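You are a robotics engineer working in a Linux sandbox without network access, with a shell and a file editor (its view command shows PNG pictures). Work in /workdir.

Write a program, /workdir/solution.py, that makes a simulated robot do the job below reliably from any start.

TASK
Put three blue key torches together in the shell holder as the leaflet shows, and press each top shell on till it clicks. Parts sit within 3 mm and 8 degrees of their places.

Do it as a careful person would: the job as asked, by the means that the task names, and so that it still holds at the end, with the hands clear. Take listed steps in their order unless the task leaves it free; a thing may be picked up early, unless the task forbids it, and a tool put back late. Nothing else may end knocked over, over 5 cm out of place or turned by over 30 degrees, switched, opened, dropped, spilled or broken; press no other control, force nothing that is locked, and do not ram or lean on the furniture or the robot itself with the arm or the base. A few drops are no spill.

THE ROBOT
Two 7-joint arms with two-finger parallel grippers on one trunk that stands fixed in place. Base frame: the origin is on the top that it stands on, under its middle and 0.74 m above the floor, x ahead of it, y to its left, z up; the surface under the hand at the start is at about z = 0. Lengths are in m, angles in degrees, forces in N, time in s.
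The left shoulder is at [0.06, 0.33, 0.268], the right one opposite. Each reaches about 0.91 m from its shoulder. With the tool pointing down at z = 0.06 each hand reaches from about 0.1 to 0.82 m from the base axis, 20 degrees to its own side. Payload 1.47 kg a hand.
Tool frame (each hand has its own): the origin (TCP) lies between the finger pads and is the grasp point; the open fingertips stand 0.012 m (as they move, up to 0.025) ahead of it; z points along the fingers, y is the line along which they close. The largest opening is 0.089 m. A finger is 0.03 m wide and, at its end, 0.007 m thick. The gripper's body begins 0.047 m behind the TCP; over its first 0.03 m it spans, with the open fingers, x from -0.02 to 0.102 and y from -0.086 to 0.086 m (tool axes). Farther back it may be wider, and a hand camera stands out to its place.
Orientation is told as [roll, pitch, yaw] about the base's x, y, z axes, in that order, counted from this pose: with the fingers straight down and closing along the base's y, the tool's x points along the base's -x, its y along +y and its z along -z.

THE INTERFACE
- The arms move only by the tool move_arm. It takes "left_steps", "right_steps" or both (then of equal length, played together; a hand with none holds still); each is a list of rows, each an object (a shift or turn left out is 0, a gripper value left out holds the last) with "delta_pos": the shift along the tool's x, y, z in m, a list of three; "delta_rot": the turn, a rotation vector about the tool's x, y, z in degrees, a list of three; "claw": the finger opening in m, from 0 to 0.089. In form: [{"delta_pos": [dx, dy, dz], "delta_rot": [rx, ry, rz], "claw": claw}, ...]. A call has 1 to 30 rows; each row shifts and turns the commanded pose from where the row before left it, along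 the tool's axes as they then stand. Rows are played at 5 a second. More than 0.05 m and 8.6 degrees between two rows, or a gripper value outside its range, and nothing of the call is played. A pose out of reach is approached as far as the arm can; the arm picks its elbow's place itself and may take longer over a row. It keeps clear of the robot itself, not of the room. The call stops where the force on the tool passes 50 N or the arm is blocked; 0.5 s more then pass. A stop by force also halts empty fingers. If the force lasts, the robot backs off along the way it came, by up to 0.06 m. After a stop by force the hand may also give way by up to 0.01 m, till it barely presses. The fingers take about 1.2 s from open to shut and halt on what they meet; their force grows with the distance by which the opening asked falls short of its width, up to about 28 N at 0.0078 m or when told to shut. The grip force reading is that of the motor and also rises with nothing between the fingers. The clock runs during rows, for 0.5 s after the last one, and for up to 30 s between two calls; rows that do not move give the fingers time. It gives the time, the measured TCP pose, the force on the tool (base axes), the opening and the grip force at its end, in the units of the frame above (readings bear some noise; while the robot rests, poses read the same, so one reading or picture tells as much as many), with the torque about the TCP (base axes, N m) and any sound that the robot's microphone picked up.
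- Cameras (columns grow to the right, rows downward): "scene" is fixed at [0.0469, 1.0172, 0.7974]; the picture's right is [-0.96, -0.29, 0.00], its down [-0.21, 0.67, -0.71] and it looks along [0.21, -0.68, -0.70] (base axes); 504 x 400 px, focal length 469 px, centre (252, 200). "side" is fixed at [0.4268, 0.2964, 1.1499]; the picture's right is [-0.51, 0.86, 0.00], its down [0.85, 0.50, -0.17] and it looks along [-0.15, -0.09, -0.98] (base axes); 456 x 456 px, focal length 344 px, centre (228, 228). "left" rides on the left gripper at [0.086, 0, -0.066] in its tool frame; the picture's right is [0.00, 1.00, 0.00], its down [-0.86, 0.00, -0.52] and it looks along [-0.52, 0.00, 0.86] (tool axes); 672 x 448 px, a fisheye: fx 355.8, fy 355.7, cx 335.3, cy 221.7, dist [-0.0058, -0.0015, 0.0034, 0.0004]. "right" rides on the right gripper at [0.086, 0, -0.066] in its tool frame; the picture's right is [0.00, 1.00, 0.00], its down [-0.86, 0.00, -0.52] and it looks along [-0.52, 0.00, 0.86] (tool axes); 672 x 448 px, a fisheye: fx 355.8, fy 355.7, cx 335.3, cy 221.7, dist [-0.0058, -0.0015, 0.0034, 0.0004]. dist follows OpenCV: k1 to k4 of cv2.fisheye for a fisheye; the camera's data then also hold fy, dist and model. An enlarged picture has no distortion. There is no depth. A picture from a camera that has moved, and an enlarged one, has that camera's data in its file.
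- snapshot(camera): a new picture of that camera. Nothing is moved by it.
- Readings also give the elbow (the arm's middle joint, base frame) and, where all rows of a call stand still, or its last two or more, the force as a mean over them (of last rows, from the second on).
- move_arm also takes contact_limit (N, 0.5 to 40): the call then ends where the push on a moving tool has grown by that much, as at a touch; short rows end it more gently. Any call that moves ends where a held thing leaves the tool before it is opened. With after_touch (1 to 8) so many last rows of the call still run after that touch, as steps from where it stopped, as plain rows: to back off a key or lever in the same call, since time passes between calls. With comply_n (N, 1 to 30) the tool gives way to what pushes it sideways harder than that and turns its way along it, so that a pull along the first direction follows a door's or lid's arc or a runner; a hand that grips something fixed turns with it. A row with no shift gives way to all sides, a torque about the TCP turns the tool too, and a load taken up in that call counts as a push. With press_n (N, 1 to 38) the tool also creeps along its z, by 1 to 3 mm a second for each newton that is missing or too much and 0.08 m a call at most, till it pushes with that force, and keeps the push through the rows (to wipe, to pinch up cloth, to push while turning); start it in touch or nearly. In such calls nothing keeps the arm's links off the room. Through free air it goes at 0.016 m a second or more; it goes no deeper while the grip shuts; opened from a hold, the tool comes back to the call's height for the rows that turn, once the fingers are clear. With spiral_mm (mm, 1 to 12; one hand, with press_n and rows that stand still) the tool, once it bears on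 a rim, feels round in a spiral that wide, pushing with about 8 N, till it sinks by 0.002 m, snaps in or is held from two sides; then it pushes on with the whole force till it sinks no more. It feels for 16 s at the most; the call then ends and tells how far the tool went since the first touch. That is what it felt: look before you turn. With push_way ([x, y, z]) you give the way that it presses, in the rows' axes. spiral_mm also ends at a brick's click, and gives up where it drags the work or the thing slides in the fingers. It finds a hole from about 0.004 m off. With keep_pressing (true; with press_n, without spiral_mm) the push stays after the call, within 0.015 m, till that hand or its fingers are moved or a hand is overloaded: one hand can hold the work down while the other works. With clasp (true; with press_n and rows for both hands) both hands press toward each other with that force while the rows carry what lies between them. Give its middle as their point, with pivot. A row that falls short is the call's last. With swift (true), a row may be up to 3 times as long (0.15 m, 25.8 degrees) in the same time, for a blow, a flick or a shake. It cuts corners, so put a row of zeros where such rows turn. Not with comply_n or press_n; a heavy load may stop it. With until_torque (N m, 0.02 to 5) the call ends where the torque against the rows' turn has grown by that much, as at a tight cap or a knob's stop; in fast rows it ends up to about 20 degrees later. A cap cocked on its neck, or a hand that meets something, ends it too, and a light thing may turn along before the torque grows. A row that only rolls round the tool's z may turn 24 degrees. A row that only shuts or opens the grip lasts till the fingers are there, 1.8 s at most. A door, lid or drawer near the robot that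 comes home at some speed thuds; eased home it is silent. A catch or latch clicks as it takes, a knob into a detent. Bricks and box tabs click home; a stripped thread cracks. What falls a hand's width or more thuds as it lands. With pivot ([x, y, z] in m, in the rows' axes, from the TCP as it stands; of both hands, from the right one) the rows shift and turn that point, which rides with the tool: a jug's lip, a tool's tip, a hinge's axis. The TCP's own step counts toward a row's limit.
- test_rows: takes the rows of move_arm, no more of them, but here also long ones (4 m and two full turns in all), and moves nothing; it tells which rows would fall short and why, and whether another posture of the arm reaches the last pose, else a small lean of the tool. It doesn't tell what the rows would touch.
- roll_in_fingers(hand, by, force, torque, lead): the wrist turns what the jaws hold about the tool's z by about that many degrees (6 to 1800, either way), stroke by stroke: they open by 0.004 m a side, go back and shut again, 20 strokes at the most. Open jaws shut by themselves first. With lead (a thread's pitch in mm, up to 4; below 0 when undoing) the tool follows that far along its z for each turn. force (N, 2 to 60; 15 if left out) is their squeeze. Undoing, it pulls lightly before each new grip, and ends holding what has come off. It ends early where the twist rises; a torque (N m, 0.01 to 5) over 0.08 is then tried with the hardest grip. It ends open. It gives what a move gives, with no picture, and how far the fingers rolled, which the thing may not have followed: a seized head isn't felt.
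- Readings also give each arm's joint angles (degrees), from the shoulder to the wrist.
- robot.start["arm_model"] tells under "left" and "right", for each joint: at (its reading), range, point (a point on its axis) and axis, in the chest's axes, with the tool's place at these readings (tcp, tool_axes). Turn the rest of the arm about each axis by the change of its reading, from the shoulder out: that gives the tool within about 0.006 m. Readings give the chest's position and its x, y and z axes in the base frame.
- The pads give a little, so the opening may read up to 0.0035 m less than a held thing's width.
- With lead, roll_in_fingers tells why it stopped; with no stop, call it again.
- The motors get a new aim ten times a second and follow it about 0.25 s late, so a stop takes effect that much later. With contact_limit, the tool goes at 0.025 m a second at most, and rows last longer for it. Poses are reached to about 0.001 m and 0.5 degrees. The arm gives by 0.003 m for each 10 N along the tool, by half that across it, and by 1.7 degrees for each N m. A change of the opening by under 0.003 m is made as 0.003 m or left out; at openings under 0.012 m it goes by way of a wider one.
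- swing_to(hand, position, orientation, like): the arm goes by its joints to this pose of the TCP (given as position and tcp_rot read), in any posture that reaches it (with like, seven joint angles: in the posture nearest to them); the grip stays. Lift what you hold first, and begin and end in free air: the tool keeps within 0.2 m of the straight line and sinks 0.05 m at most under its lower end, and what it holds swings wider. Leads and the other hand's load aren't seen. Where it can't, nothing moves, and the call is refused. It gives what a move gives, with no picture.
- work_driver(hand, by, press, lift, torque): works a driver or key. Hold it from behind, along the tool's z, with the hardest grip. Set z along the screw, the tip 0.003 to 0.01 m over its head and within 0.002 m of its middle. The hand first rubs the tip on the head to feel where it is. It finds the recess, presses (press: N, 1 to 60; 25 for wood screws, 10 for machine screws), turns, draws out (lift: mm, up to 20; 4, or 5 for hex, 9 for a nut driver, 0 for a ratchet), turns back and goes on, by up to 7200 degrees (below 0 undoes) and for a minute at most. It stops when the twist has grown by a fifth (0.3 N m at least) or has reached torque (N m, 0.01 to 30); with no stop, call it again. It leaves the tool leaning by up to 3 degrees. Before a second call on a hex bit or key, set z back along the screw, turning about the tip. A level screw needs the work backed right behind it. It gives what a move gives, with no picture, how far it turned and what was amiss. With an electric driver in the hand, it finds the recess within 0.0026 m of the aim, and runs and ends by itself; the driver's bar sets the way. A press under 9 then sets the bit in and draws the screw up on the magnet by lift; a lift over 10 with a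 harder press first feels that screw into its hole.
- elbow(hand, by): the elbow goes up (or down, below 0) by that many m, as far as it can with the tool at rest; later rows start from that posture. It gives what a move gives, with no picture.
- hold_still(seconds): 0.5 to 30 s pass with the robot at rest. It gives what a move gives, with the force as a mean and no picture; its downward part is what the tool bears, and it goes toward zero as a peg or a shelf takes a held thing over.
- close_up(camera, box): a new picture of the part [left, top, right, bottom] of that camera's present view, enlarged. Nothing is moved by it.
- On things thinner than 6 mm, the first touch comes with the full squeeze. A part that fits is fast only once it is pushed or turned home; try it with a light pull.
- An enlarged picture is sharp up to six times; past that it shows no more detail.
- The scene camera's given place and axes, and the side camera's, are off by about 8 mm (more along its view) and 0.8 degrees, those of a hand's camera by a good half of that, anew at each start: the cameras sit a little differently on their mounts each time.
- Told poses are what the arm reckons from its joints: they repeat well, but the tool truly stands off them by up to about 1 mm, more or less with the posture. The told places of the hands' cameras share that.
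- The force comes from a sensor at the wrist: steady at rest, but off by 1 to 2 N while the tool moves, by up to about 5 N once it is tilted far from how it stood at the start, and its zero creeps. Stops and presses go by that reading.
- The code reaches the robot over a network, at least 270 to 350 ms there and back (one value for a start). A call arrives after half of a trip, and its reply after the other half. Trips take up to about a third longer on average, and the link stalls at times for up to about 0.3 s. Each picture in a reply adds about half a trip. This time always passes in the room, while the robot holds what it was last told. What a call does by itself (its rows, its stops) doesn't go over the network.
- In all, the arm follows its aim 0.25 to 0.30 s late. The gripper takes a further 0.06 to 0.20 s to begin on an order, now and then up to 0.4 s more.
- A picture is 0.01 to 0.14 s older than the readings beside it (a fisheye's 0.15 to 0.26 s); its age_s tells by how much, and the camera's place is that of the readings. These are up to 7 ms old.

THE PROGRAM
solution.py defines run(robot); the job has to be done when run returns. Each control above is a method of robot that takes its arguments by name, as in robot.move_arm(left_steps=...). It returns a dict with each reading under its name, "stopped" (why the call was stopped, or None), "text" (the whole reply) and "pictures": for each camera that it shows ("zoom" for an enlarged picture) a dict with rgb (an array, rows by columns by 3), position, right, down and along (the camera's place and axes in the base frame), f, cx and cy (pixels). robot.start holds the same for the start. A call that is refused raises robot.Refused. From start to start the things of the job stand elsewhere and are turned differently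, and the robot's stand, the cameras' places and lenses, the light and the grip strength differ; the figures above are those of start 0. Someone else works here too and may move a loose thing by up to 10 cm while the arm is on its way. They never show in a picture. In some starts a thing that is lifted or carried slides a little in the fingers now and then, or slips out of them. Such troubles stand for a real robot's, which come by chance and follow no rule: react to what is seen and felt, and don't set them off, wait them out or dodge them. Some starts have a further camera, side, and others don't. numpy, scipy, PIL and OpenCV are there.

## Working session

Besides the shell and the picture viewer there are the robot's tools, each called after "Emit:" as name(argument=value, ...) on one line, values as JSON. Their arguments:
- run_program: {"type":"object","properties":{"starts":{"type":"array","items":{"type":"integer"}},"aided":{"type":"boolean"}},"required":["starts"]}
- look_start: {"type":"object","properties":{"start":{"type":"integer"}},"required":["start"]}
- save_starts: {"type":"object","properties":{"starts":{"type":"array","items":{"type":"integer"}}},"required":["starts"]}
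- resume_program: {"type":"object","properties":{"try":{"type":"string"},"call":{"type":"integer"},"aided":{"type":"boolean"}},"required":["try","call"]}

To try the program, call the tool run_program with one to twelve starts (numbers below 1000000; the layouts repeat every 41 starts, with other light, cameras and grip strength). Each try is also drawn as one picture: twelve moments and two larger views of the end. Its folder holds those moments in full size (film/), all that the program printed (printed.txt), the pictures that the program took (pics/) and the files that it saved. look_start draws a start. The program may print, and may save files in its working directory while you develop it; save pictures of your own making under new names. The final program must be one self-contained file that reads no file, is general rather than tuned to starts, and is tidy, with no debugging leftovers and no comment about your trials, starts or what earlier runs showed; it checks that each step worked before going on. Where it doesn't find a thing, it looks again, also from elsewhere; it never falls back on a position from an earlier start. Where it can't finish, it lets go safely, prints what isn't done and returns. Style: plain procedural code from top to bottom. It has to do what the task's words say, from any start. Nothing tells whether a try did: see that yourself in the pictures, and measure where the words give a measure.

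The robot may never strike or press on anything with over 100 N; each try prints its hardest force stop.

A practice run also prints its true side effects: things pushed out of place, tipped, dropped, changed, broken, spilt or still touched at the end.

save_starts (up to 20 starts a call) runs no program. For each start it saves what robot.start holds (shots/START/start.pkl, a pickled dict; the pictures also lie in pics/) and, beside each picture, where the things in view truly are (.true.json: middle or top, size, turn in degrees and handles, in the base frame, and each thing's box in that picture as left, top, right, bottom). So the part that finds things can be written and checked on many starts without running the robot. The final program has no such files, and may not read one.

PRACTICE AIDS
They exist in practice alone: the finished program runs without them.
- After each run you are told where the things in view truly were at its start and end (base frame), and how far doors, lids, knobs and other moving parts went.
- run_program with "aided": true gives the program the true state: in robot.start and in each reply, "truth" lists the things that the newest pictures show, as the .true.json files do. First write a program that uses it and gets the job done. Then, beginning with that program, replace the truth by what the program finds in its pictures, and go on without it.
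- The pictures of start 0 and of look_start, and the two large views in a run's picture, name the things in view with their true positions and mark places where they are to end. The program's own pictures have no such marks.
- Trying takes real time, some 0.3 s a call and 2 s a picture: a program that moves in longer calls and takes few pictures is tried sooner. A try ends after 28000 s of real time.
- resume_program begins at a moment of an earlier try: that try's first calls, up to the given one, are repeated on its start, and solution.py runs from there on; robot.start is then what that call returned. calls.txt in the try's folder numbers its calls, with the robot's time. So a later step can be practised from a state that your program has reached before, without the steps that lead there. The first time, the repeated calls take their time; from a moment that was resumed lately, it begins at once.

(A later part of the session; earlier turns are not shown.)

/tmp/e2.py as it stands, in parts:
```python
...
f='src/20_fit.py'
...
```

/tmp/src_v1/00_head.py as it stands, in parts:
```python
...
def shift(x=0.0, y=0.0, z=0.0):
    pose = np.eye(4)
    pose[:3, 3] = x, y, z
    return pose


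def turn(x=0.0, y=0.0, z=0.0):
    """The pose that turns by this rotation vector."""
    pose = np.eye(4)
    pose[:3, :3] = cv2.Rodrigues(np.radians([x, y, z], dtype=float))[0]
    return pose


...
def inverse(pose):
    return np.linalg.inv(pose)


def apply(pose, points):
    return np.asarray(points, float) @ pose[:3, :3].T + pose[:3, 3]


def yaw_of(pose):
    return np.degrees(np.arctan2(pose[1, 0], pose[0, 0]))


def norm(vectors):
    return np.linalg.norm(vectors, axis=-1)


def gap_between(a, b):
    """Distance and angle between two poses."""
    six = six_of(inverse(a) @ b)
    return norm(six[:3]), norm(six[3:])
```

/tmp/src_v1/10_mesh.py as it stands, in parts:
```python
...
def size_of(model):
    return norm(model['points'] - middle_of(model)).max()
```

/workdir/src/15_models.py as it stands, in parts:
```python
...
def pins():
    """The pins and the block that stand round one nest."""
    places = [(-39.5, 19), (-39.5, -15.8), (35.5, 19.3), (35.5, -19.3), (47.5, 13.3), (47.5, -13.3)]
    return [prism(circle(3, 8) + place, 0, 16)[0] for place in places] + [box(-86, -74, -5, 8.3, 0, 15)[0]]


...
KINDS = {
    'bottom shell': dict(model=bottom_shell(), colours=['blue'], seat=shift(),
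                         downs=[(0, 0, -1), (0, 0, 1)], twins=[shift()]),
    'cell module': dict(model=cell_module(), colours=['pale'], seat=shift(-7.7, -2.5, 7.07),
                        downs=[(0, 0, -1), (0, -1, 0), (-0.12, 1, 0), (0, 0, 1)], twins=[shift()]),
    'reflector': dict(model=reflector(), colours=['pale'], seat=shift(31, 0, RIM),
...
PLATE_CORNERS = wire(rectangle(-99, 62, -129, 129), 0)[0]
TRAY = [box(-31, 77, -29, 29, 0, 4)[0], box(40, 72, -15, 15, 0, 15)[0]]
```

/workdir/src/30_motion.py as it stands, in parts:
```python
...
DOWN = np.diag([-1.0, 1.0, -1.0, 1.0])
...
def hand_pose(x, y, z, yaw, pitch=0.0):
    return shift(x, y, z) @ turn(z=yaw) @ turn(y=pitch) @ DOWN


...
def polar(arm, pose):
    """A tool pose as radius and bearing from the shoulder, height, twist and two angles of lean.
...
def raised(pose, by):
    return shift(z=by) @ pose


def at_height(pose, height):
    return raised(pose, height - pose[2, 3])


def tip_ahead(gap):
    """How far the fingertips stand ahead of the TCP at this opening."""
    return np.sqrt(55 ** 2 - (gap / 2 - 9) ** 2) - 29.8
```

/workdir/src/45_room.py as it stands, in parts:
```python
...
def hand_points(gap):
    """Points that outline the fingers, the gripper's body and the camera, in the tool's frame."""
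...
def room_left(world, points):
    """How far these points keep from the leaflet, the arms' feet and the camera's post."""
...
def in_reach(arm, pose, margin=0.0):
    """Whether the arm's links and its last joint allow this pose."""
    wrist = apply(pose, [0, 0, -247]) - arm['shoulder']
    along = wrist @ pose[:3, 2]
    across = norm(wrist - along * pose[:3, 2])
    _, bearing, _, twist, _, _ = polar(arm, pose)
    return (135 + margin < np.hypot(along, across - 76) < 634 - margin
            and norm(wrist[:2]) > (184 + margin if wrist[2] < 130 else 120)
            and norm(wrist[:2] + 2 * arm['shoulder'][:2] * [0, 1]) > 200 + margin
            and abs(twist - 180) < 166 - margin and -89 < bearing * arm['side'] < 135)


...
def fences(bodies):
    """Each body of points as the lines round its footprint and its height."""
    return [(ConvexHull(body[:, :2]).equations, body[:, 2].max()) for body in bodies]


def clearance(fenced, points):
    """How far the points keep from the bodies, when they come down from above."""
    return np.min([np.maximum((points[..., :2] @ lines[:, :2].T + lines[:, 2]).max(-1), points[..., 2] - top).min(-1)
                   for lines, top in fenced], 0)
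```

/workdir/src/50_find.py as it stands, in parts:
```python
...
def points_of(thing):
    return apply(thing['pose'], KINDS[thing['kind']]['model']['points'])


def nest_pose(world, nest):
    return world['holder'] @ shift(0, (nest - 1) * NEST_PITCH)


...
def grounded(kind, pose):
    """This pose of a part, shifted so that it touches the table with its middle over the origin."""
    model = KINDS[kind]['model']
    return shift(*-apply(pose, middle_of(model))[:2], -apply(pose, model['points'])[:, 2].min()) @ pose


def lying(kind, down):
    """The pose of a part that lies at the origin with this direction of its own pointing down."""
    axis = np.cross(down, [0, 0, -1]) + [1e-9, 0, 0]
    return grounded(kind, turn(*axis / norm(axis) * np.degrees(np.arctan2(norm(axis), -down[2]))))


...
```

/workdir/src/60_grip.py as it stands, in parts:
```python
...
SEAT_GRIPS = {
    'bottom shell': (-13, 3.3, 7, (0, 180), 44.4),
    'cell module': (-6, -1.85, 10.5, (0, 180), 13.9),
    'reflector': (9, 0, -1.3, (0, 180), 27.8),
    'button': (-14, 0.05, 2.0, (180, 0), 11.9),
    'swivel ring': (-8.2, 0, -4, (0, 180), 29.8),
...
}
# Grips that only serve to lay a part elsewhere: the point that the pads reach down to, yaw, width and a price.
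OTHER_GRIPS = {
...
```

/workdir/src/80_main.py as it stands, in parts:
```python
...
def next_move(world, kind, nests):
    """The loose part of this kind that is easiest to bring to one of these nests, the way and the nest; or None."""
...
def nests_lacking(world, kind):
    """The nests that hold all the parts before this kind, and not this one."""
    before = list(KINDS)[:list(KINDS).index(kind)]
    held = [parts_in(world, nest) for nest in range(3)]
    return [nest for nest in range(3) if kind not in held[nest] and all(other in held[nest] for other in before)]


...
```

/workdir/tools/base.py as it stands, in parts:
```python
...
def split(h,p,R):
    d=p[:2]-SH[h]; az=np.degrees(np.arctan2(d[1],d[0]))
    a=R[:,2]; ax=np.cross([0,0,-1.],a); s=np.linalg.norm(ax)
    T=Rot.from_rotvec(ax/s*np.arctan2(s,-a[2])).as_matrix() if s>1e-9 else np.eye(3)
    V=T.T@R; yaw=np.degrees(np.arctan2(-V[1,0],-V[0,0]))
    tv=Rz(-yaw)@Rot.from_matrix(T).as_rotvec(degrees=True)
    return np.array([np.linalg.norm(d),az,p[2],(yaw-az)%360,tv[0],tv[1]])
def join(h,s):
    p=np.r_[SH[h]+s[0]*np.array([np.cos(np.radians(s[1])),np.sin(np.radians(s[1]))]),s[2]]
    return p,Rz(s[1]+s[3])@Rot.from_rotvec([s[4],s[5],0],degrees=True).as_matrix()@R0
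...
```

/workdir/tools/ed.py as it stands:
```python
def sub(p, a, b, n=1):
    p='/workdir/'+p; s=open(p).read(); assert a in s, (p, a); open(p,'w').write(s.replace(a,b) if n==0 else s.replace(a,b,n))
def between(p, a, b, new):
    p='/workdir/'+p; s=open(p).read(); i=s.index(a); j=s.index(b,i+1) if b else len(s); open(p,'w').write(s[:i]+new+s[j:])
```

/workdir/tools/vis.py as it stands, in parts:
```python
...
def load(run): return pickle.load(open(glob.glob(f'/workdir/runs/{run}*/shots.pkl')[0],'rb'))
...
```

Emit:
run_program(starts=[7,8,9,10,11,12,13,14,15,16,17,18])

```text
start 7: the program ran to its end; ended at 187 s after 80 calls; force stops 0; side effects: none; picture: runs/025_start7/film.png
truly, at the start (base frame, m): bottom shell middle [0.331, 0.254, 0.01], turned -5.0 degrees; cell module middle [0.55, 0.402, 0.009], turned -45.0 degrees; lamp reflector middle [0.369, -0.144, 0.012], turned 27.0 degrees; large button middle [0.259, 0.307, 0.004], turned 39.0 degrees; swivel ring middle [0.262, -0.133, 0.013], turned -4.0 degrees; bottom shell middle [0.277, 0.401, 0.01], turned 93.0 degrees; cell module middle [0.48, 0.229, 0.009], turned -119.0 degrees; lamp reflector middle [0.131, -0.195, 0.011], turned -148.0 degrees; large button middle [0.417, 0.267, 0.004], turned 12.0 degrees; swivel ring middle [0.257, -0.189, 0.013], turned -4.0 degrees; bottom shell middle [0.462, 0.482, 0.01], turned 92.0 degrees; cell module middle [0.466, 0.341, 0.009], turned -85.0 degrees; lamp reflector middle [0.305, -0.09, 0.012], turned 30.0 degrees; large button middle [0.341, 0.335, 0.004], turned -85.0 degrees; swivel ring middle [0.253, -0.245, 0.013], turned -4.0 degrees; top shell middle [0.145, 0.09, 0.008], turned 67.0 degrees
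truly, at the end (base frame, m): bottom shell middle [0.331, 0.254, 0.01], turned -5.0 degrees; cell module middle [0.55, 0.402, 0.009], turned -45.0 degrees; lamp reflector middle [0.369, -0.144, 0.012], turned 27.0 degrees; large button middle [0.259, 0.307, 0.004], turned 39.0 degrees; swivel ring middle [0.262, -0.133, 0.013], turned -4.0 degrees; bottom shell middle [0.277, 0.401, 0.01], turned 93.0 degrees; cell module middle [0.48, 0.229, 0.009], turned -119.0 degrees; lamp reflector middle [0.131, -0.195, 0.011], turned -148.0 degrees; large button middle [0.417, 0.267, 0.004], turned 12.0 degrees; swivel ring middle [0.257, -0.189, 0.013], turned -4.0 degrees; bottom shell middle [0.462, 0.482, 0.01], turned 92.0 degrees; cell module middle [0.466, 0.341, 0.009], turned -85.0 degrees; lamp reflector middle [0.305, -0.09, 0.012], turned 30.0 degrees; large button middle [0.341, 0.335, 0.004], turned -85.0 degrees; swivel ring middle [0.253, -0.245, 0.013], turned -4.0 degrees; top shell middle [0.145, 0.09, 0.008], turned 67.0 degrees
{'bottom shell': 3, 'cell module': 3, 'reflector': 3, 'button': 3, 'swivel ring': 3, 'top shell': 3} 49.052454981

start 8: the program ran to its end; ended at 244 s after 100 calls; force stops 0; side effects: none; picture: runs/025_start8/film.png
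truly, at the start (base frame, m): bottom shell middle [0.135, 0.177, 0.01], turned -62.0 degrees; cell module middle [0.488, 0.027, 0.009], turned 161.0 degrees; lamp reflector middle [0.183, -0.011, 0.012], turned 68.0 degrees; large button middle [0.479, 0.211, 0.004], turned -177.0 degrees; swivel ring middle [0.25, -0.199, 0.013], turned -14.0 degrees; bottom shell middle [0.434, 0.286, 0.01], turned 37.0 degrees; cell module middle [0.229, -0.059, 0.009], turned -49.0 degrees; lamp reflector middle [0.49, -0.08, 0.012], turned -161.0 degrees; large button middle [0.35, 0.127, 0.004], turned 86.0 degrees; swivel ring middle [0.236, -0.254, 0.013], turned -14.0 degrees; bottom shell middle [0.471, 0.43, 0.01], turned -128.0 degrees; cell module middle [0.467, 0.136, 0.009], turned 96.0 degrees; lamp reflector middle [0.505, -0.409, 0.012], turned 19.0 degrees; large button middle [0.182, -0.042, 0.004], turned 43.0 degrees; swivel ring middle [0.223, -0.308, 0.013], turned -14.0 degrees; top shell middle [0.456, -0.21, 0.008], turned 10.0 degrees
truly, at the end (base frame, m): bottom shell middle [0.135, 0.177, 0.01], turned -62.0 degrees; cell module middle [0.488, 0.027, 0.009], turned 161.0 degrees; lamp reflector middle [0.183, -0.011, 0.012], turned 68.0 degrees; large button middle [0.479, 0.211, 0.004], turned -177.0 degrees; swivel ring middle [0.25, -0.199, 0.013], turned -14.0 degrees; bottom shell middle [0.434, 0.286, 0.01], turned 37.0 degrees; cell module middle [0.229, -0.059, 0.009], turned -49.0 degrees; lamp reflector middle [0.49, -0.08, 0.012], turned -161.0 degrees; large button middle [0.35, 0.127, 0.004], turned 86.0 degrees; swivel ring middle [0.236, -0.254, 0.013], turned -14.0 degrees; bottom shell middle [0.471, 0.43, 0.01], turned -128.0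 degrees; cell module middle [0.467, 0.136, 0.009], turned 96.0 degrees; lamp reflector middle [0.505, -0.409, 0.012], turned 19.0 degrees; large button middle [0.182, -0.042, 0.004], turned 43.0 degrees; swivel ring middle [0.223, -0.308, 0.013], turned -14.0 degrees; top shell middle [0.456, -0.21, 0.008], turned 10.0 degrees
{'bottom shell': 3, 'cell module': 3, 'reflector': 3, 'button': 3, 'swivel ring': 3, 'top shell': 3} 48.016463605

start 9: the program ran to its end; ended at 195 s after 80 calls; force stops 0; side effects: none; picture: runs/025_start9/film.png
truly, at the start (base frame, m): bottom shell middle [0.004, 0.502, 0.01], turned -165.0 degrees; cell module middle [0.315, 0.596, 0.009], turned 79.0 degrees; lamp reflector middle [0.068, 0.035, 0.012], turned -37.0 degrees; large button middle [0.439, 0.47, 0.004], turned 18.0 degrees; swivel ring middle [0.227, 0.009, 0.013], turned 4.0 degrees; bottom shell middle [0.246, 0.476, 0.01], turned 3.0 degrees; cell module middle [0.438, 0.359, 0.009], turned 16.0 degrees; lamp reflector middle [0.171, 0.089, 0.011], turned -55.0 degrees; swivel ring middle [0.231, -0.047, 0.013], turned 4.0 degrees; bottom shell middle [0.377, 0.483, 0.01], turned 90.0 degrees; cell module middle [0.431, 0.252, 0.009], turned 152.0 degrees; lamp reflector middle [0.195, 0.167, 0.012], turned -137.0 degrees; large button middle [0.097, 0.469, 0.004], turned -10.0 degrees; swivel ring middle [0.235, -0.103, 0.013], turned 4.0 degrees; top shell middle [0.395, 0.0, 0.008], turned -16.0 degrees; top shell middle [0.451, -0.145, 0.008], turned 161.0 degrees
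truly, at the end (base frame, m): bottom shell middle [0.004, 0.502, 0.01], turned -165.0 degrees; cell module middle [0.315, 0.596, 0.009], turned 79.0 degrees; lamp reflector middle [0.068, 0.035, 0.012], turned -37.0 degrees; large button middle [0.439, 0.47, 0.004], turned 18.0 degrees; swivel ring middle [0.227, 0.009, 0.013], turned 4.0 degrees; bottom shell middle [0.246, 0.476, 0.01], turned 3.0 degrees; cell module middle [0.438, 0.359, 0.009], turned 16.0 degrees; lamp reflector middle [0.171, 0.089, 0.011], turned -55.0 degrees; large button middle [0.564, 0.462, 0.004], turned -131.0 degrees; bottom shell middle [0.377, 0.483, 0.01], turned 90.0 degrees; cell module middle [0.431, 0.252, 0.009], turned 152.0 degrees; lamp reflector middle [0.195, 0.167, 0.012], turned -137.0 degrees; large button middle [0.097, 0.469, 0.004], turned -10.0 degrees; swivel ring middle [0.235, -0.103, 0.013], turned 4.0 degrees; top shell middle [0.395, 0.0, 0.008], turned -16.0 degrees; top shell middle [0.451, -0.145, 0.008], turned 161.0 degrees
{'bottom shell': 3, 'cell module': 3, 'reflector': 3, 'button': 3, 'swivel ring': 3, 'top shell': 3} 50.533088694

start 10: the program ran to its end; ended at 190 s after 81 calls; force stops 0; side effects: none; picture: runs/025_start10/film.png
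truly, at the start (base frame, m): bottom shell middle [0.194, 0.268, 0.01], turned -34.0 degrees; cell module middle [0.18, 0.001, 0.009], turned -136.0 degrees; lamp reflector middle [0.247, -0.063, 0.012], turned -136.0 degrees; large button middle [0.255, -0.021, 0.004], turned 63.0 degrees; swivel ring middle [0.275, -0.231, 0.013], turned 4.0 degrees; bottom shell middle [0.507, 0.254, 0.01], turned -23.0 degrees; cell module middle [0.304, 0.169, 0.009], turned -96.0 degrees; lamp reflector middle [0.126, -0.253, 0.012], turned -9.0 degrees; large button middle [0.201, 0.092, 0.004], turned 145.0 degrees; swivel ring middle [0.278, -0.286, 0.013], turned 4.0 degrees; bottom shell middle [0.399, 0.161, 0.01], turned 97.0 degrees; cell module middle [0.497, 0.117, 0.009], turned 48.0 degrees; lamp reflector middle [0.485, -0.104, 0.012], turned -53.0 degrees; large button middle [0.255, 0.411, 0.004], turned -44.0 degrees; swivel ring middle [0.282, -0.342, 0.013], turned 4.0 degrees; top shell middle [0.07, -0.15, 0.008], turned 24.0 degrees
truly, at the end (base frame, m): bottom shell middle [0.194, 0.268, 0.01], turned -34.0 degrees; cell module middle [0.18, 0.001, 0.009], turned -136.0 degrees; lamp reflector middle [0.247, -0.063, 0.012], turned -136.0 degrees; large button middle [0.255, -0.021, 0.004], turned 63.0 degrees; swivel ring middle [0.275, -0.231, 0.013], turned 4.0 degrees; bottom shell middle [0.507, 0.254, 0.01], turned -23.0 degrees; cell module middle [0.304, 0.169, 0.009], turned -96.0 degrees; lamp reflector middle [0.126, -0.253, 0.012], turned -9.0 degrees; large button middle [0.201, 0.092, 0.004], turned 145.0 degrees; swivel ring middle [0.278, -0.286, 0.013], turned 4.0 degrees; bottom shell middle [0.399, 0.161, 0.01], turned 97.0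 degrees; cell module middle [0.497, 0.117, 0.009], turned 48.0 degrees; lamp reflector middle [0.485, -0.104, 0.012], turned -53.0 degrees; large button middle [0.255, 0.411, 0.004], turned -44.0 degrees; swivel ring middle [0.282, -0.342, 0.013], turned 4.0 degrees; top shell middle [0.07, -0.15, 0.008], turned 24.0 degrees
{'bottom shell': 3, 'cell module': 3, 'reflector': 3, 'button': 3, 'swivel ring': 3, 'top shell': 3} 46.143808023999995

start 11: the program ran to its end; ended at 186 s after 78 calls; force stops 0; side effects: none; picture: runs/025_start11/film.png
truly, at the start (base frame, m): bottom shell middle [0.234, 0.467, 0.01], turned 72.0 degrees; cell module middle [0.183, 0.171, 0.009], turned -156.0 degrees; lamp reflector middle [0.151, 0.012, 0.012], turned 23.0 degrees; large button middle [0.187, -0.038, 0.004], turned 169.0 degrees; swivel ring middle [0.247, -0.209, 0.013], turned 15.0 degrees; bottom shell middle [0.305, 0.283, 0.01], turned 116.0 degrees; cell module middle [0.436, 0.127, 0.009], turned -21.0 degrees; lamp reflector middle [0.065, -0.063, 0.012], turned 89.0 degrees; large button middle [0.428, -0.041, 0.004], turned -126.0 degrees; swivel ring middle [0.262, -0.263, 0.013], turned 15.0 degrees; bottom shell middle [0.333, 0.462, 0.01], turned 170.0 degrees; cell module middle [0.393, 0.207, 0.009], turned 120.0 degrees; lamp reflector middle [0.379, -0.143, 0.012], turned 13.0 degrees; large button middle [0.2, 0.012, 0.004], turned -117.0 degrees; swivel ring middle [0.276, -0.317, 0.013], turned 15.0 degrees; top shell middle [0.051, -0.163, 0.008], turned -97.0 degrees
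truly, at the end (base frame, m): bottom shell middle [0.234, 0.467, 0.01], turned 72.0 degrees; cell module middle [0.183, 0.171, 0.009], turned -156.0 degrees; lamp reflector middle [0.151, 0.012, 0.012], turned 23.0 degrees; large button middle [0.187, -0.038, 0.004], turned 169.0 degrees; swivel ring middle [0.247, -0.209, 0.013], turned 15.0 degrees; bottom shell middle [0.305, 0.283, 0.01], turned 116.0 degrees; cell module middle [0.436, 0.127, 0.009], turned -21.0 degrees; lamp reflector middle [0.065, -0.063, 0.012], turned 89.0 degrees; large button middle [0.428, -0.041, 0.004], turned -126.0 degrees; swivel ring middle [0.262, -0.263, 0.013], turned 15.0 degrees; bottom shell middle [0.333, 0.462, 0.01], turned 170.0 degrees; cell module middle [0.393, 0.207, 0.009], turned 120.0 degrees; lamp reflector middle [0.379, -0.143, 0.012], turned 13.0 degrees; large button middle [0.2, 0.012, 0.004], turned -117.0 degrees; swivel ring middle [0.276, -0.317, 0.013], turned 15.0 degrees; top shell middle [0.051, -0.163, 0.008], turned -97.0 degrees
{'bottom shell': 3, 'cell module': 3, 'reflector': 3, 'button': 3, 'swivel ring': 3, 'top shell': 3} 46.068752034999996

start 12: the program ran to its end; ended at 218 s after 91 calls; force stops 0; side effects: none; picture: runs/025_start12/film.png
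truly, at the start (base frame, m): bottom shell middle [0.292, 0.316, 0.01], turned -19.0 degrees; cell module middle [0.383, 0.472, 0.009], turned 39.0 degrees; lamp reflector middle [0.093, 0.001, 0.011], turned 86.0 degrees; large button middle [0.453, 0.059, 0.004], turned 74.0 degrees; swivel ring middle [0.276, -0.064, 0.013], turned -1.0 degrees; bottom shell middle [0.288, 0.452, 0.01], turned -66.0 degrees; cell module middle [0.209, 0.559, 0.009], turned -120.0 degrees; lamp reflector middle [0.173, 0.181, 0.012], turned -108.0 degrees; large button middle [0.203, 0.391, 0.004], turned -164.0 degrees; swivel ring middle [0.275, -0.12, 0.013], turned -1.0 degrees; bottom shell middle [0.411, 0.531, 0.01], turned -3.0 degrees; cell module middle [0.438, 0.233, 0.009], turned -135.0 degrees; lamp reflector middle [0.148, -0.038, 0.012], turned 24.0 degrees; swivel ring middle [0.274, -0.176, 0.013], turned -1.0 degrees; top shell middle [0.155, -0.194, 0.008], turned -109.0 degrees; top shell middle [0.458, -0.199, 0.008], turned 175.0 degrees
truly, at the end (base frame, m): bottom shell middle [0.292, 0.316, 0.01], turned -19.0 degrees; cell module middle [0.383, 0.472, 0.009], turned 39.0 degrees; lamp reflector middle [0.093, 0.001, 0.011], turned 86.0 degrees; large button middle [0.453, 0.059, 0.004], turned 74.0 degrees; swivel ring middle [0.276, -0.064, 0.013], turned -1.0 degrees; bottom shell middle [0.288, 0.452, 0.01], turned -66.0 degrees; cell module middle [0.209, 0.559, 0.009], turned -120.0 degrees; lamp reflector middle [0.173, 0.181, 0.012], turned -108.0 degrees; large button middle [0.203, 0.391, 0.004], turned -164.0 degrees; swivel ring middle [0.275, -0.12, 0.013], turned -1.0 degrees; bottom shell middle [0.411, 0.531, 0.01], turned -3.0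 degrees; cell module middle [0.438, 0.233, 0.009], turned -135.0 degrees; lamp reflector middle [0.148, -0.038, 0.012], turned 24.0 degrees; swivel ring middle [0.274, -0.176, 0.013], turned -1.0 degrees; top shell middle [0.155, -0.194, 0.008], turned -109.0 degrees; top shell middle [0.458, -0.199, 0.008], turned 175.0 degrees
{'bottom shell': 3, 'cell module': 3, 'reflector': 3, 'button': 3, 'swivel ring': 3, 'top shell': 3} 46.285087534000006

start 13: the program ran to its end; ended at 183 s after 74 calls; force stops 0; side effects: none; picture: runs/025_start13/film.png
truly, at the start (base frame, m): bottom shell middle [0.433, 0.399, 0.01], turned 65.0 degrees; cell module middle [0.494, 0.173, 0.009], turned -179.0 degrees; lamp reflector middle [0.203, 0.169, 0.012], turned -169.0 degrees; large button middle [0.3, 0.357, 0.004], turned 31.0 degrees; swivel ring middle [0.268, -0.029, 0.013], turned 0.0 degrees; bottom shell middle [0.259, 0.274, 0.01], turned -109.0 degrees; cell module middle [0.225, 0.406, 0.009], turned -108.0 degrees; lamp reflector middle [0.056, 0.06, 0.012], turned 10.0 degrees; large button middle [0.193, 0.048, 0.004], turned -114.0 degrees; swivel ring middle [0.268, -0.085, 0.013], turned 0.0 degrees; bottom shell middle [0.397, 0.58, 0.01], turned 100.0 degrees; cell module middle [0.589, 0.433, 0.009], turned 73.0 degrees; lamp reflector middle [0.234, 0.175, 0.012], turned -38.0 degrees; large button middle [0.167, 0.27, 0.004], turned 172.0 degrees; swivel ring middle [0.268, -0.141, 0.013], turned 0.0 degrees; top shell middle [0.22, -0.254, 0.008], turned 157.0 degrees
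truly, at the end (base frame, m): bottom shell middle [0.433, 0.399, 0.01], turned 65.0 degrees; cell module middle [0.494, 0.173, 0.009], turned -179.0 degrees; lamp reflector middle [0.203, 0.169, 0.012], turned -169.0 degrees; swivel ring middle [0.268, -0.029, 0.013], turned 0.0 degrees; bottom shell middle [0.259, 0.274, 0.01], turned -109.0 degrees; cell module middle [0.225, 0.406, 0.009], turned -108.0 degrees; lamp reflector middle [0.056, 0.06, 0.012], turned 10.0 degrees; large button middle [0.193, 0.048, 0.004], turned -114.0 degrees; swivel ring middle [0.268, -0.085, 0.013], turned 0.0 degrees; bottom shell middle [0.397, 0.58, 0.01], turned 100.0 degrees; cell module middle [0.589, 0.433, 0.009], turned 73.0 degrees; lamp reflector middle [0.234, 0.175, 0.012], turned -38.0 degrees; swivel ring middle [0.268, -0.141, 0.013], turned 0.0 degrees; top shell middle [0.22, -0.254, 0.008], turned 157.0 degrees; top shell middle [0.438, -0.176, 0.008], turned -82.0 degrees; top shell middle [0.575, -0.165, 0.008], turned 118.0 degrees
{'bottom shell': 3, 'cell module': 3, 'reflector': 3, 'button': 3, 'swivel ring': 3, 'top shell': 3} 46.768605808

start 14: the program ran to its end; ended at 203 s after 82 calls; force stops 0; side effects: none; picture: runs/025_start14/film.png
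truly, at the start (base frame, m): bottom shell middle [0.157, 0.232, 0.01], turned 114.0 degrees; cell module middle [0.182, 0.06, 0.009], turned 114.0 degrees; lamp reflector middle [0.211, -0.085, 0.012], turned 77.0 degrees; large button middle [0.453, 0.411, 0.004], turned -168.0 degrees; swivel ring middle [0.263, -0.145, 0.013], turned 10.0 degrees; bottom shell middle [0.534, 0.382, 0.01], turned -65.0 degrees; cell module middle [0.36, 0.275, 0.009], turned 164.0 degrees; lamp reflector middle [0.484, 0.024, 0.012], turned -9.0 degrees; large button middle [0.221, 0.268, 0.004], turned -144.0 degrees; swivel ring middle [0.273, -0.2, 0.013], turned 10.0 degrees; bottom shell middle [0.355, 0.385, 0.01], turned 35.0 degrees; cell module middle [0.498, 0.137, 0.009], turned -105.0 degrees; lamp reflector middle [0.272, -0.077, 0.012], turned -5.0 degrees; large button middle [0.254, 0.159, 0.004], turned 174.0 degrees; swivel ring middle [0.282, -0.255, 0.013], turned 10.0 degrees; top shell middle [0.465, -0.114, 0.008], turned -145.0 degrees
truly, at the end (base frame, m): bottom shell middle [0.157, 0.232, 0.01], turned 114.0 degrees; cell module middle [0.182, 0.06, 0.009], turned 114.0 degrees; lamp reflector middle [0.211, -0.085, 0.012], turned 77.0 degrees; large button middle [0.453, 0.411, 0.004], turned -168.0 degrees; swivel ring middle [0.263, -0.145, 0.013], turned 10.0 degrees; bottom shell middle [0.534, 0.382, 0.01], turned -65.0 degrees; cell module middle [0.36, 0.275, 0.009], turned 164.0 degrees; lamp reflector middle [0.484, 0.024, 0.012], turned -9.0 degrees; large button middle [0.221, 0.268, 0.004], turned -144.0 degrees; swivel ring middle [0.273, -0.2, 0.013], turned 10.0 degrees; bottom shell middle [0.355, 0.385, 0.01], turned 35.0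 degrees; cell module middle [0.498, 0.137, 0.009], turned -105.0 degrees; lamp reflector middle [0.272, -0.077, 0.012], turned -5.0 degrees; large button middle [0.254, 0.159, 0.004], turned 174.0 degrees; swivel ring middle [0.282, -0.255, 0.013], turned 10.0 degrees; top shell middle [0.465, -0.114, 0.008], turned -145.0 degrees
{'bottom shell': 3, 'cell module': 3, 'reflector': 3, 'button': 3, 'swivel ring': 3, 'top shell': 3} 48.028937428

start 15: the program ran to its end; ended at 190 s after 79 calls; force stops 0; side effects: none; picture: runs/025_start15/film.png
truly, at the start (base frame, m): bottom shell middle [0.448, 0.164, 0.01], turned 74.0 degrees; cell module middle [0.214, -0.105, 0.009], turned -53.0 degrees; lamp reflector middle [0.103, -0.019, 0.012], turned -41.0 degrees; large button middle [0.247, -0.039, 0.004], turned -178.0 degrees; swivel ring middle [0.268, -0.232, 0.013], turned -4.0 degrees; bottom shell middle [0.448, 0.372, 0.01], turned 59.0 degrees; cell module middle [0.306, 0.38, 0.009], turned -113.0 degrees; lamp reflector middle [0.244, 0.03, 0.012], turned -144.0 degrees; large button middle [0.169, 0.211, 0.004], turned 91.0 degrees; swivel ring middle [0.264, -0.288, 0.013], turned -4.0 degrees; bottom shell middle [0.334, 0.183, 0.01], turned -171.0 degrees; cell module middle [0.258, 0.263, 0.009], turned -15.0 degrees; lamp reflector middle [0.153, -0.088, 0.012], turned 31.0 degrees; large button middle [0.148, 0.107, 0.004], turned 145.0 degrees; swivel ring middle [0.261, -0.344, 0.013], turned -4.0 degrees; top shell middle [0.409, -0.239, 0.008], turned -4.0 degrees
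truly, at the end (base frame, m): bottom shell middle [0.448, 0.164, 0.01], turned 74.0 degrees; cell module middle [0.214, -0.105, 0.009], turned -53.0 degrees; lamp reflector middle [0.103, -0.019, 0.012], turned -41.0 degrees; large button middle [0.247, -0.039, 0.004], turned -178.0 degrees; swivel ring middle [0.268, -0.232, 0.013], turned -4.0 degrees; bottom shell middle [0.448, 0.372, 0.01], turned 59.0 degrees; cell module middle [0.306, 0.38, 0.009], turned -113.0 degrees; lamp reflector middle [0.244, 0.03, 0.012], turned -144.0 degrees; large button middle [0.169, 0.211, 0.004], turned 91.0 degrees; swivel ring middle [0.264, -0.288, 0.013], turned -4.0 degrees; bottom shell middle [0.334, 0.183, 0.01], turned -171.0 degrees; cell module middle [0.258, 0.263, 0.009], turned -15.0 degrees; lamp reflector middle [0.153, -0.088, 0.012], turned 31.0 degrees; large button middle [0.148, 0.107, 0.004], turned 145.0 degrees; swivel ring middle [0.261, -0.344, 0.013], turned -4.0 degrees; top shell middle [0.409, -0.239, 0.008], turned -4.0 degrees
{'bottom shell': 3, 'cell module': 3, 'reflector': 3, 'button': 3, 'swivel ring': 3, 'top shell': 3} 42.885568840999994

start 16: the program ran to its end; ended at 198 s after 83 calls; force stops 0; side effects: none; picture: runs/025_start16/film.png
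truly, at the start (base frame, m): bottom shell middle [0.488, 0.081, 0.01], turned -83.0 degrees; cell module middle [0.531, 0.455, 0.009], turned 113.0 degrees; lamp reflector middle [0.471, -0.092, 0.012], turned 110.0 degrees; large button middle [0.211, 0.123, 0.004], turned -72.0 degrees; swivel ring middle [0.244, -0.077, 0.013], turned 0.0 degrees; bottom shell middle [0.366, 0.323, 0.01], turned 162.0 degrees; cell module middle [0.29, 0.567, 0.009], turned 63.0 degrees; lamp reflector middle [0.35, -0.19, 0.012], turned 104.0 degrees; large button middle [0.346, 0.461, 0.004], turned 101.0 degrees; swivel ring middle [0.245, -0.133, 0.013], turned 0.0 degrees; bottom shell middle [0.271, 0.453, 0.01], turned 161.0 degrees; cell module middle [0.415, 0.412, 0.009], turned -57.0 degrees; lamp reflector middle [0.303, -0.312, 0.012], turned -115.0 degrees; large button middle [0.244, 0.299, 0.004], turned -106.0 degrees; swivel ring middle [0.245, -0.189, 0.013], turned 0.0 degrees; top shell middle [0.179, 0.053, 0.008], turned 148.0 degrees
truly, at the end (base frame, m): bottom shell middle [0.488, 0.081, 0.01], turned -83.0 degrees; cell module middle [0.531, 0.455, 0.009], turned 113.0 degrees; lamp reflector middle [0.471, -0.092, 0.012], turned 110.0 degrees; large button middle [0.211, 0.123, 0.004], turned -72.0 degrees; swivel ring middle [0.244, -0.077, 0.013], turned 0.0 degrees; bottom shell middle [0.366, 0.323, 0.01], turned 162.0 degrees; cell module middle [0.29, 0.567, 0.009], turned 63.0 degrees; lamp reflector middle [0.35, -0.19, 0.012], turned 104.0 degrees; large button middle [0.346, 0.461, 0.004], turned 101.0 degrees; swivel ring middle [0.245, -0.133, 0.013], turned 0.0 degrees; bottom shell middle [0.271, 0.453, 0.01], turned 161.0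 degrees; cell module middle [0.415, 0.412, 0.009], turned -57.0 degrees; lamp reflector middle [0.303, -0.312, 0.012], turned -115.0 degrees; large button middle [0.244, 0.299, 0.004], turned -106.0 degrees; swivel ring middle [0.245, -0.189, 0.013], turned 0.0 degrees; top shell middle [0.179, 0.053, 0.008], turned 148.0 degrees
{'bottom shell': 3, 'cell module': 3, 'reflector': 3, 'button': 3, 'swivel ring': 3, 'top shell': 3} 46.066679146

start 17: the program ran to its end; ended at 221 s after 90 calls; force stops 0; side effects: none; picture: runs/025_start17/film.png
truly, at the start (base frame, m): bottom shell middle [0.302, 0.388, 0.01], turned -26.0 degrees; cell module middle [0.113, 0.451, 0.009], turned 39.0 degrees; lamp reflector middle [0.251, 0.226, 0.012], turned -51.0 degrees; large button middle [0.421, 0.404, 0.004], turned -108.0 degrees; swivel ring middle [0.234, -0.035, 0.013], turned -17.0 degrees; bottom shell middle [0.146, 0.577, 0.01], turned 10.0 degrees; cell module middle [0.187, 0.38, 0.009], turned -50.0 degrees; lamp reflector middle [0.209, 0.205, 0.012], turned 144.0 degrees; large button middle [0.463, 0.167, 0.004], turned 72.0 degrees; swivel ring middle [0.217, -0.089, 0.013], turned -17.0 degrees; bottom shell middle [0.51, 0.442, 0.01], turned -3.0 degrees; cell module middle [0.403, 0.533, 0.009], turned 88.0 degrees; lamp reflector middle [0.369, -0.09, 0.012], turned -100.0 degrees; large button middle [0.184, 0.25, 0.004], turned -109.0 degrees; swivel ring middle [0.201, -0.142, 0.013], turned -17.0 degrees; top shell middle [0.443, 0.002, 0.008], turned 59.0 degrees
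truly, at the end (base frame, m): bottom shell middle [0.302, 0.388, 0.01], turned -26.0 degrees; cell module middle [0.113, 0.451, 0.009], turned 39.0 degrees; lamp reflector middle [0.251, 0.226, 0.012], turned -51.0 degrees; large button middle [0.421, 0.404, 0.004], turned -108.0 degrees; swivel ring middle [0.234, -0.035, 0.013], turned -17.0 degrees; bottom shell middle [0.146, 0.577, 0.01], turned 10.0 degrees; cell module middle [0.187, 0.38, 0.009], turned -50.0 degrees; lamp reflector middle [0.209, 0.205, 0.012], turned 144.0 degrees; large button middle [0.463, 0.167, 0.004], turned 72.0 degrees; swivel ring middle [0.217, -0.089, 0.013], turned -17.0 degrees; bottom shell middle [0.51, 0.442, 0.01], turned -3.0 degrees; cell module middle [0.403, 0.533, 0.009], turned 88.0 degrees; lamp reflector middle [0.369, -0.09, 0.012], turned -100.0 degrees; large button middle [0.184, 0.25, 0.004], turned -109.0 degrees; swivel ring middle [0.201, -0.142, 0.013], turned -17.0 degrees; top shell middle [0.443, 0.002, 0.008], turned 59.0 degrees
{'bottom shell': 3, 'cell module': 3, 'reflector': 3, 'button': 3, 'swivel ring': 3, 'top shell': 3} 58.095524534999996

start 18: the program ran to its end; ended at 199 s after 82 calls; force stops 0; side effects: none; picture: runs/025_start18/film.png
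truly, at the start (base frame, m): bottom shell middle [0.18, 0.075, 0.01], turned 70.0 degrees; cell module middle [0.607, 0.347, 0.009], turned -17.0 degrees; lamp reflector middle [0.546, -0.381, 0.012], turned -65.0 degrees; large button middle [0.48, 0.15, 0.004], turned -152.0 degrees; swivel ring middle [0.199, -0.216, 0.013], turned 16.0 degrees; bottom shell middle [0.383, 0.307, 0.01], turned -15.0 degrees; cell module middle [0.271, 0.197, 0.009], turned -100.0 degrees; lamp reflector middle [0.474, -0.271, 0.012], turned -57.0 degrees; large button middle [0.176, -0.094, 0.004], turned 125.0 degrees; swivel ring middle [0.215, -0.269, 0.013], turned 16.0 degrees; bottom shell middle [0.313, 0.451, 0.01], turned -64.0 degrees; cell module middle [0.505, 0.276, 0.009], turned -55.0 degrees; lamp reflector middle [0.226, -0.016, 0.012], turned -81.0 degrees; large button middle [0.329, 0.173, 0.004], turned 167.0 degrees; swivel ring middle [0.231, -0.323, 0.013], turned 16.0 degrees; top shell middle [0.461, -0.161, 0.008], turned -11.0 degrees
truly, at the end (base frame, m): bottom shell middle [0.18, 0.075, 0.01], turned 70.0 degrees; cell module middle [0.607, 0.347, 0.009], turned -17.0 degrees; lamp reflector middle [0.546, -0.381, 0.012], turned -65.0 degrees; large button middle [0.48, 0.15, 0.004], turned -152.0 degrees; swivel ring middle [0.199, -0.216, 0.013], turned 16.0 degrees; bottom shell middle [0.383, 0.307, 0.01], turned -15.0 degrees; cell module middle [0.271, 0.197, 0.009], turned -100.0 degrees; lamp reflector middle [0.474, -0.271, 0.012], turned -57.0 degrees; swivel ring middle [0.215, -0.269, 0.013], turned 16.0 degrees; bottom shell middle [0.313, 0.451, 0.01], turned -64.0 degrees; cell module middle [0.505, 0.276, 0.009], turned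 -55.0 degrees; lamp reflector middle [0.226, -0.016, 0.012], turned -81.0 degrees; large button middle [0.329, 0.173, 0.004], turned 167.0 degrees; swivel ring middle [0.231, -0.323, 0.013], turned 16.0 degrees; top shell middle [0.461, -0.161, 0.008], turned -11.0 degrees; top shell middle [0.381, -0.278, 0.008], turned -31.0 degrees
{'bottom shell': 3, 'cell module': 3, 'reflector': 3, 'button': 3, 'swivel ring': 3, 'top shell': 3} 57.43964534
```

```bash
cd /workdir; cat > /tmp/e3.py <<'E'
exec(open('/workdir/tools/ed.py').read())
g='src/60_grip.py'
between(g,"# Grips that only serve",None,'''# Grips that only serve to lay a part down anew: a point between the pads, the part's axis along which
# they close, its width there and a price.
OTHER_GRIPS = {
    'bottom shell': [((-13, 3.3, 11), 1, 44.4, 0), ((33, 0, 11), 1, 32.7, 1)],
    'cell module': [((-4, -1.85, 9), 1, 13.9, 0), ((0.1, 2, 9), 0, 38, 0.5), ((-4, -1, 8.9), 2, 17.85, 0)],
    'reflector': [((9, 0, 0), 1, 27.8, 0), ((0, 0, 0), 0, 21.7, 1)],
    'button': [((0, 0.05, 3.8), 1, 11.9, 0), ((0, -1.1, 3.8), 0, 13.1, 1), ((0, 0, 3.8), 2, 7.55, 0)],
    'swivel ring': [((-8.2, 0, 0), 1, 29.8, 0)],
    'top shell': [((-13, 3.3, 21), 1, 44.4, 0), ((33, 0, 21), 1, 32.7, 1)],
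}
# Upright with the middle of the pads or an end of them, or leaning with their lower corner: lean, offset, price.
STANCES = [(0, 0, 0), (0, 10, 0.7), (0, -10, 0.7)] + [(lean * sign, -11 * sign, lean / 20)
                                                      for lean in (12, 24, 36, 48, 58) for sign in (1, -1)]


def seat_grips(kind):
    x, y, z, yaws, width = SEAT_GRIPS[kind]
    return [dict(pose=hand_pose(x, y, z + tip_ahead(width), yaw), width=width, play=3,
                 price=0.8 * (kind == 'button' and yaw != yaws[0])) for yaw in yaws]


def quarter_turns(kind, pose):
    """How far a part at this pose is tipped from its usual way of lying."""
    usual = KINDS[kind]['downs'][0]
    return np.degrees(np.arccos(np.clip(-pose[2, :3] @ usual / norm(usual), -1, 1))) / 90


def lowest(tool, gap):
    """The height of the fingertips, or that of the hand's body less a margin."""
    points = hand_points(gap)
    return (apply(tool, points)[:, 2] - 6 * (points[:, 2] < -20)).min()


def release_for(kind, grip, width):
    """How best to put down a part in this grip, from as low and as near to its usual lie as the hand allows."""
    options = []
    for down in KINDS[kind]['downs']:
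        rest = lying(kind, down)
        for tilt in (0, 10, -10, 20, -20) + (40, -40, 60, -60) * kind.endswith('shell'):
            pose = grounded(kind, turn(*tilt * (rest @ grip)[:3, 1]) @ rest)
            drop = max(0.3 - lowest(pose @ grip, width), 0)
            options.append(dict(release=raised(pose, drop), rest=rest,
                                price=5 * quarter_turns(kind, rest) + abs(tilt) / 15 + drop / 3))
    return min(options, key=lambda option: option['price'])


def other_grips(kind, pose):
    """Grips for a part that lies at this pose, each with the way to put it down again."""
    grips = []
    for twin in KINDS[kind]['twins'][:1 if quarter_turns(kind, pose) < 0.2 else None]:
        for middle, axis, width, price in OTHER_GRIPS[kind]:
            across = (pose @ twin)[:3, axis]
            frame = shift(*apply(pose @ twin, middle)) @ turn(z=np.degrees(np.arctan2(-across[0], across[1])))
            frame = frame @ turn(x=np.degrees(np.arcsin(np.clip(across[2], -1, 1))))
            for half in (0, 180) * bool(abs(across[2]) < 0.72):
                for lean, offset, extra in STANCES:
                    tips = frame @ shift(z=-2 - 4 * np.cos(np.radians(lean))) @ turn(z=half) @ turn(y=lean) @ shift(offset)
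                    tool = tips @ DOWN @ shift(z=-tip_ahead(width))
                    sunk = max(apply(pose, KINDS[kind]['model']['points'])[:, 2].min() + 0.3 - lowest(tool, width), 0)
                    if sunk < 7:
                        grip = inverse(pose @ twin) @ raised(tool, sunk)
                        way = release_for(kind, grip, width)
                        grips.append(dict(way, pose=twin @ grip, release=way['release'] @ inverse(twin), width=width,
                                          play=5 - sunk, price=way['price'] + price + extra + 4 * abs(across[2])))
    return sorted(grips, key=lambda grip: grip['price'])


def bodies_on_table(world, but):
    """The corner points of everything that may be in the way of taking this part."""
    bodies = [points_of(thing) for thing in world['things'] if thing is not but and not ('nest' in thing and 'in' in but)]
    bodies += [apply(nest_pose(world, nest), pin) for nest in range(3) for pin in pins() if 'in' not in but]
    return bodies + [apply(world['holder'], PLATE_CORNERS)] + [apply(tray, piece) for tray in world['trays'] for piece in TRAY]


def posture_price(world, arm, tool, gap):
    """How awkward this pose of the tool is for the arm; infinite where it can't take it."""
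    if not (in_reach(arm, tool, 3) and in_reach(arm, raised(tool, 50), 3)):
        return np.inf
    room = room_left(world, apply(tool, hand_points(gap)))
    failures = sum(max(gap_between(at_height(pose, tool[2, 3]), tool)) < 10 for pose in arm['failed'])
    price = max(0, 20 - room) / 5 + (not in_reach(arm, tool, 12)) + 0.5 * arm['parked'] + 4 * failures
    return np.inf if room < 4 or failures > 1 else price


def ways_to_take(world, thing, grips):
    """The arms, grips and openings with which the part can be taken as it lies, with their prices."""
    fenced = fences([body for body in bodies_on_table(world, thing) if norm(body - thing['pose'][:3, 3]).min() < 260])
    ways = []
    for grip in grips:
        tool = thing['pose'] @ grip['pose']
        sunk = max(points_of(thing)[:, 2].min() + 0.3 - lowest(tool, grip['width']), 0)
        arms = [arm for arm in world['arms'] if in_reach(arm, tool) and sunk <= max(grip['play'], 0.1)]
        for lift, slack in [(lift, slack) for lift in (0, 2, 4) for slack in (12, 6) if arms and lift <= max(grip['play'], 0)]:
            pose, gap = raised(tool, sunk + lift), grip['width'] + slack
            points = apply(pose, np.vstack([hand_points(gap), hand_points(grip['width'])]))
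            room = clearance(fenced, points[points[:, 2] < 80])
            if room > 1.2:
                price = grip['price'] + (slack < 12) + max(0, 4 - room) / 2 + lift
                ways += [dict(grip, arm=arm, gap=gap, pose=inverse(thing['pose']) @ pose,
                              price=price + posture_price(world, arm, pose, gap)) for arm in arms]
                break
    return sorted((way for way in ways if way['price'] < np.inf), key=lambda way: way['price'])


def direct_way(world, thing, seat):
    """The best way to take the part so that the same grip serves at its seat, or None."""
    grips = [dict(grip, play=1.9) for grip in seat_grips(thing['kind']) if quarter_turns(thing['kind'], thing['pose']) < 0.2]
    ways = [dict(way, price=way['price'] + posture_price(world, way['arm'], seat @ way['pose'], way['gap']))
            for way in ways_to_take(world, thing, grips)]
    return min((way for way in ways if way['price'] < np.inf), key=lambda way: way['price'], default=None)


def stop_for(world, thing, way, seat):
    """A free place to lay the part that is held in this way, from where it can go on towards its seat; or None."""
    kind, tipped = thing['kind'], quarter_turns(thing['kind'], way['rest'])
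    spots = np.stack(np.meshgrid(np.arange(130, 500, 20.0), np.arange(-300, 700, 20.0), [0]), -1).reshape(-1, 1, 3)
    others = dict(world, things=[other for other in world['things'] if other is not thing])
    fenced = fences(bodies_on_table(others, {}))
    room = np.minimum(clearance(fenced, spots), room_left(world, spots) - 70)
    spots = spots[room > size_of(KINDS[kind]['model']) + 20, 0]
    spots = spots[np.argsort(norm(spots - thing['pose'][:3, 3]) + norm(spots - seat[:3, 3]))]
    righting = [grip for grip in other_grips(kind, way['rest']) if quarter_turns(kind, grip['rest']) < tipped - 0.3
                ][:6] if tipped > 0.2 else []
    for spot in spots[::3]:
        for yaw in (0, 45, -45, 90, -90, 135, -135, 180):
            place = shift(*spot) @ turn(z=yaw_of(seat) + yaw)
            tool, laid = place @ way['release'] @ way['pose'], dict(kind=kind, pose=place @ way['rest'])
            if (posture_price(world, way['arm'], tool, way['gap']) < 1
                    and clearance(fenced, apply(tool, hand_points(way['gap']))) > 3):
                onward = ways_to_take(others, laid, righting)[:1] if righting else [direct_way(others, laid, seat)]
                if any(step and step['price'] < (righting[0]['price'] if righting else 0) + 1.6 for step in onward):
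                    return place
    return None


def relay_way(world, thing, seat):
    """A way to take the part, with a stop on the table where it can be gripped anew; or None."""
    for way in ways_to_take(world, thing, other_grips(thing['kind'], thing['pose']))[:8]:
        stop = stop_for(world, thing, way, seat)
        if stop is not None:
            return dict(way, stop=stop)
    return None
''')
sub(g,"width=width, play=3,\n                 price","width=width, play=1.9,\n                 price")
sub(g,"grips = [dict(grip, play=1.9) for grip in seat_grips(thing['kind']) if quarter_turns(thing['kind'], thing['pose']) < 0.2]","grips = seat_grips(thing['kind']) if quarter_turns(thing['kind'], thing['pose']) < 0.2 else []")
r='src/45_room.py'
sub(r,"_, bearing, _, twist, _, _ = polar(arm, pose)\n","_, bearing, _, twist, *lean = polar(arm, pose)\n")
sub(r,"abs(twist - 180) < 166 - margin and","abs(twist - 180) < 166 - margin - max(norm(lean) - 15, 0) and")
sub(r,"for lines, top in fenced], 0)","for lines, top in fenced] or [np.inf], 0)")
E
python /tmp/e3.py; cat > tools/plan.py <<'E'
exec(open('/workdir/tools/vis.py').read())
import time
def trace(*a): pass
np.set_printoptions(suppress=True,precision=1,linewidth=200)
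def first_world(run,s):
    fs=glob.glob(f'/workdir/runs/{run}_start{s}/world_*.pkl')
    return pickle.load(open(min(fs,key=lambda f:int(f.split('_')[-1][:-4])),'rb'))
def simulate(w):
    notes=[]
    for kind in KINDS:
        for n in range(9):
            nests=nests_lacking(w,kind)
            if not nests: break
            t=time.time(); c=next_move(w,kind,nests); t=time.time()-t
            if c is None:
                notes.append('NOWAY %s %s nests %s'%(kind,[(x['pose'][:2,3].round().tolist(),round(yaw_of(x['pose']))) for x in w['things'] if x['kind']==kind and 'nest' not in x],nests))
                for x,nest in zip([x for x in w['things'] if x['kind']==kind and 'nest' not in x],nests): x.update(nest=nest,pose=nest_pose(w,nest)@KINDS[kind]['seat'])
                break
            thing,way,nest=c
            for a in w['arms']: a['parked']=a is not way['arm']
            if 'stop' in way:
                notes.append('%s:%s%d/%.1f'%(thing['kind'][:3],way['arm']['hand'][0],norm(polar(way['arm'],thing['pose']@way['pose'])[4:]),way['price'])+(' %.0fs'%t if t>5 else ''))
                thing['pose']=way['stop']@way['rest']
            else:
                if way['price']>3: notes.append('(%s %.1f)'%(kind[:3],way['price']))
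                thing.update(nest=nest,pose=nest_pose(w,nest)@KINDS[kind]['seat'])
    return notes
if __name__=='__main__':
    for run,s in [('020',s) for s in range(2,7)]+[('025',s) for s in range(7,19)]:
        if len(sys.argv)>1 and s%2!=int(sys.argv[1]): continue
        print(s,' '.join(simulate(first_world(run,s))),flush=True)
E
(python tools/plan.py 0 > /tmp/p0 2>&1 & python tools/plan.py 1 > /tmp/p1 2>&1; wait); sort -n /tmp/p0 /tmp/p1; grep -h "unwind\|SHORT\|REFUSED" runs/025_start*/log.txt | sed 's/  */ /g' | cut -c1-170 | grep -v "None \[" | head; grep -c unwind runs/025_start*/log.txt | cut -d: -f2 | tr '\n' ' '
```

```text
2 cel:l12/0.7 ref:l12/0.7 ref:l24/1.2 but:l24/1.2 NOWAY swivel ring [([186.0, 199.0], -20)] nests [2]
3 bot:l12/0.6 bot:l24/1.2 cel:l24/1.7 ref:l0/0.0 ref:r0/0.5 ref:l18/2.6 NOWAY top shell [([484.0, 346.0], 73)] nests [2]
4 (bot 3.3) cel:l36/2.3 ref:l0/0.0 but:l24/1.2 but:r24/1.7 NOWAY swivel ring [([111.0, -181.0], -2)] nests [2] top:l1/3.8
5 ref:l36/1.8
6 cel:l36/2.2 but:l24/1.3 but:l36/1.8
7 ref:l24/1.2 but:l12/0.6 NOWAY swivel ring [([255.0, -244.0], -4)] nests [2]
8 bot:l24/1.2 but:r0/0.0 NOWAY swivel ring [([222.0, -307.0], -13), ([236.0, -253.0], -14)] nests [1, 2] (top 3.8)
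9 bot:l36/1.8 cel:l24/1.7 ref:r36/3.1 but:l24/2.3 but:l58/6.3
10 (bot 3.9) bot:l24/1.2 ref:l48/3.2 but:l12/1.1 top:r12/1.7
11 bot:l12/0.6 cel:r12/0.6 ref:r38/3.8 (but 4.0) NOWAY swivel ring [([262.0, -263.0], 15)] nests [2] NOWAY top shell [([48.0, -160.0], -97)] nests [2]
12 ref:l12/0.6 ref:r27/3.2 but:l24/1.7 but:r0/3.5 NOWAY button [([28.0, 247.0], 93)] nests [2] top:r12/0.7
13 bot:r12/2.1 cel:l24/1.7 cel:l24/1.4 ref:l0/0.0 ref:l36/1.8 but:l24/1.3 top:r12/0.9
14 bot:l24/1.2 but:r0/0.0 but:l0/0.6 but:l24/1.2 NOWAY top shell [([623.0, -173.0], -2)] nests [2]
15 ref:l0/0.0 but:l24/1.2 NOWAY swivel ring [([267.0, -288.0], -3), ([264.0, -344.0], -3)] nests [1, 2]
16 (bot 3.5) (ref 3.2) but:l12/1.6
17 cel:l24/1.2 cel:l24/1.7 ref:l12/0.6 but:l36/1.9 but:r12/2.1
18 NOWAY swivel ring [([216.0, -267.0], 17), ([232.0, -320.0], 14), ([200.0, -213.0], 17)] nests [0, 1, 2]
2 1 2 1 2 2 2 3 1 1 2 2 
```

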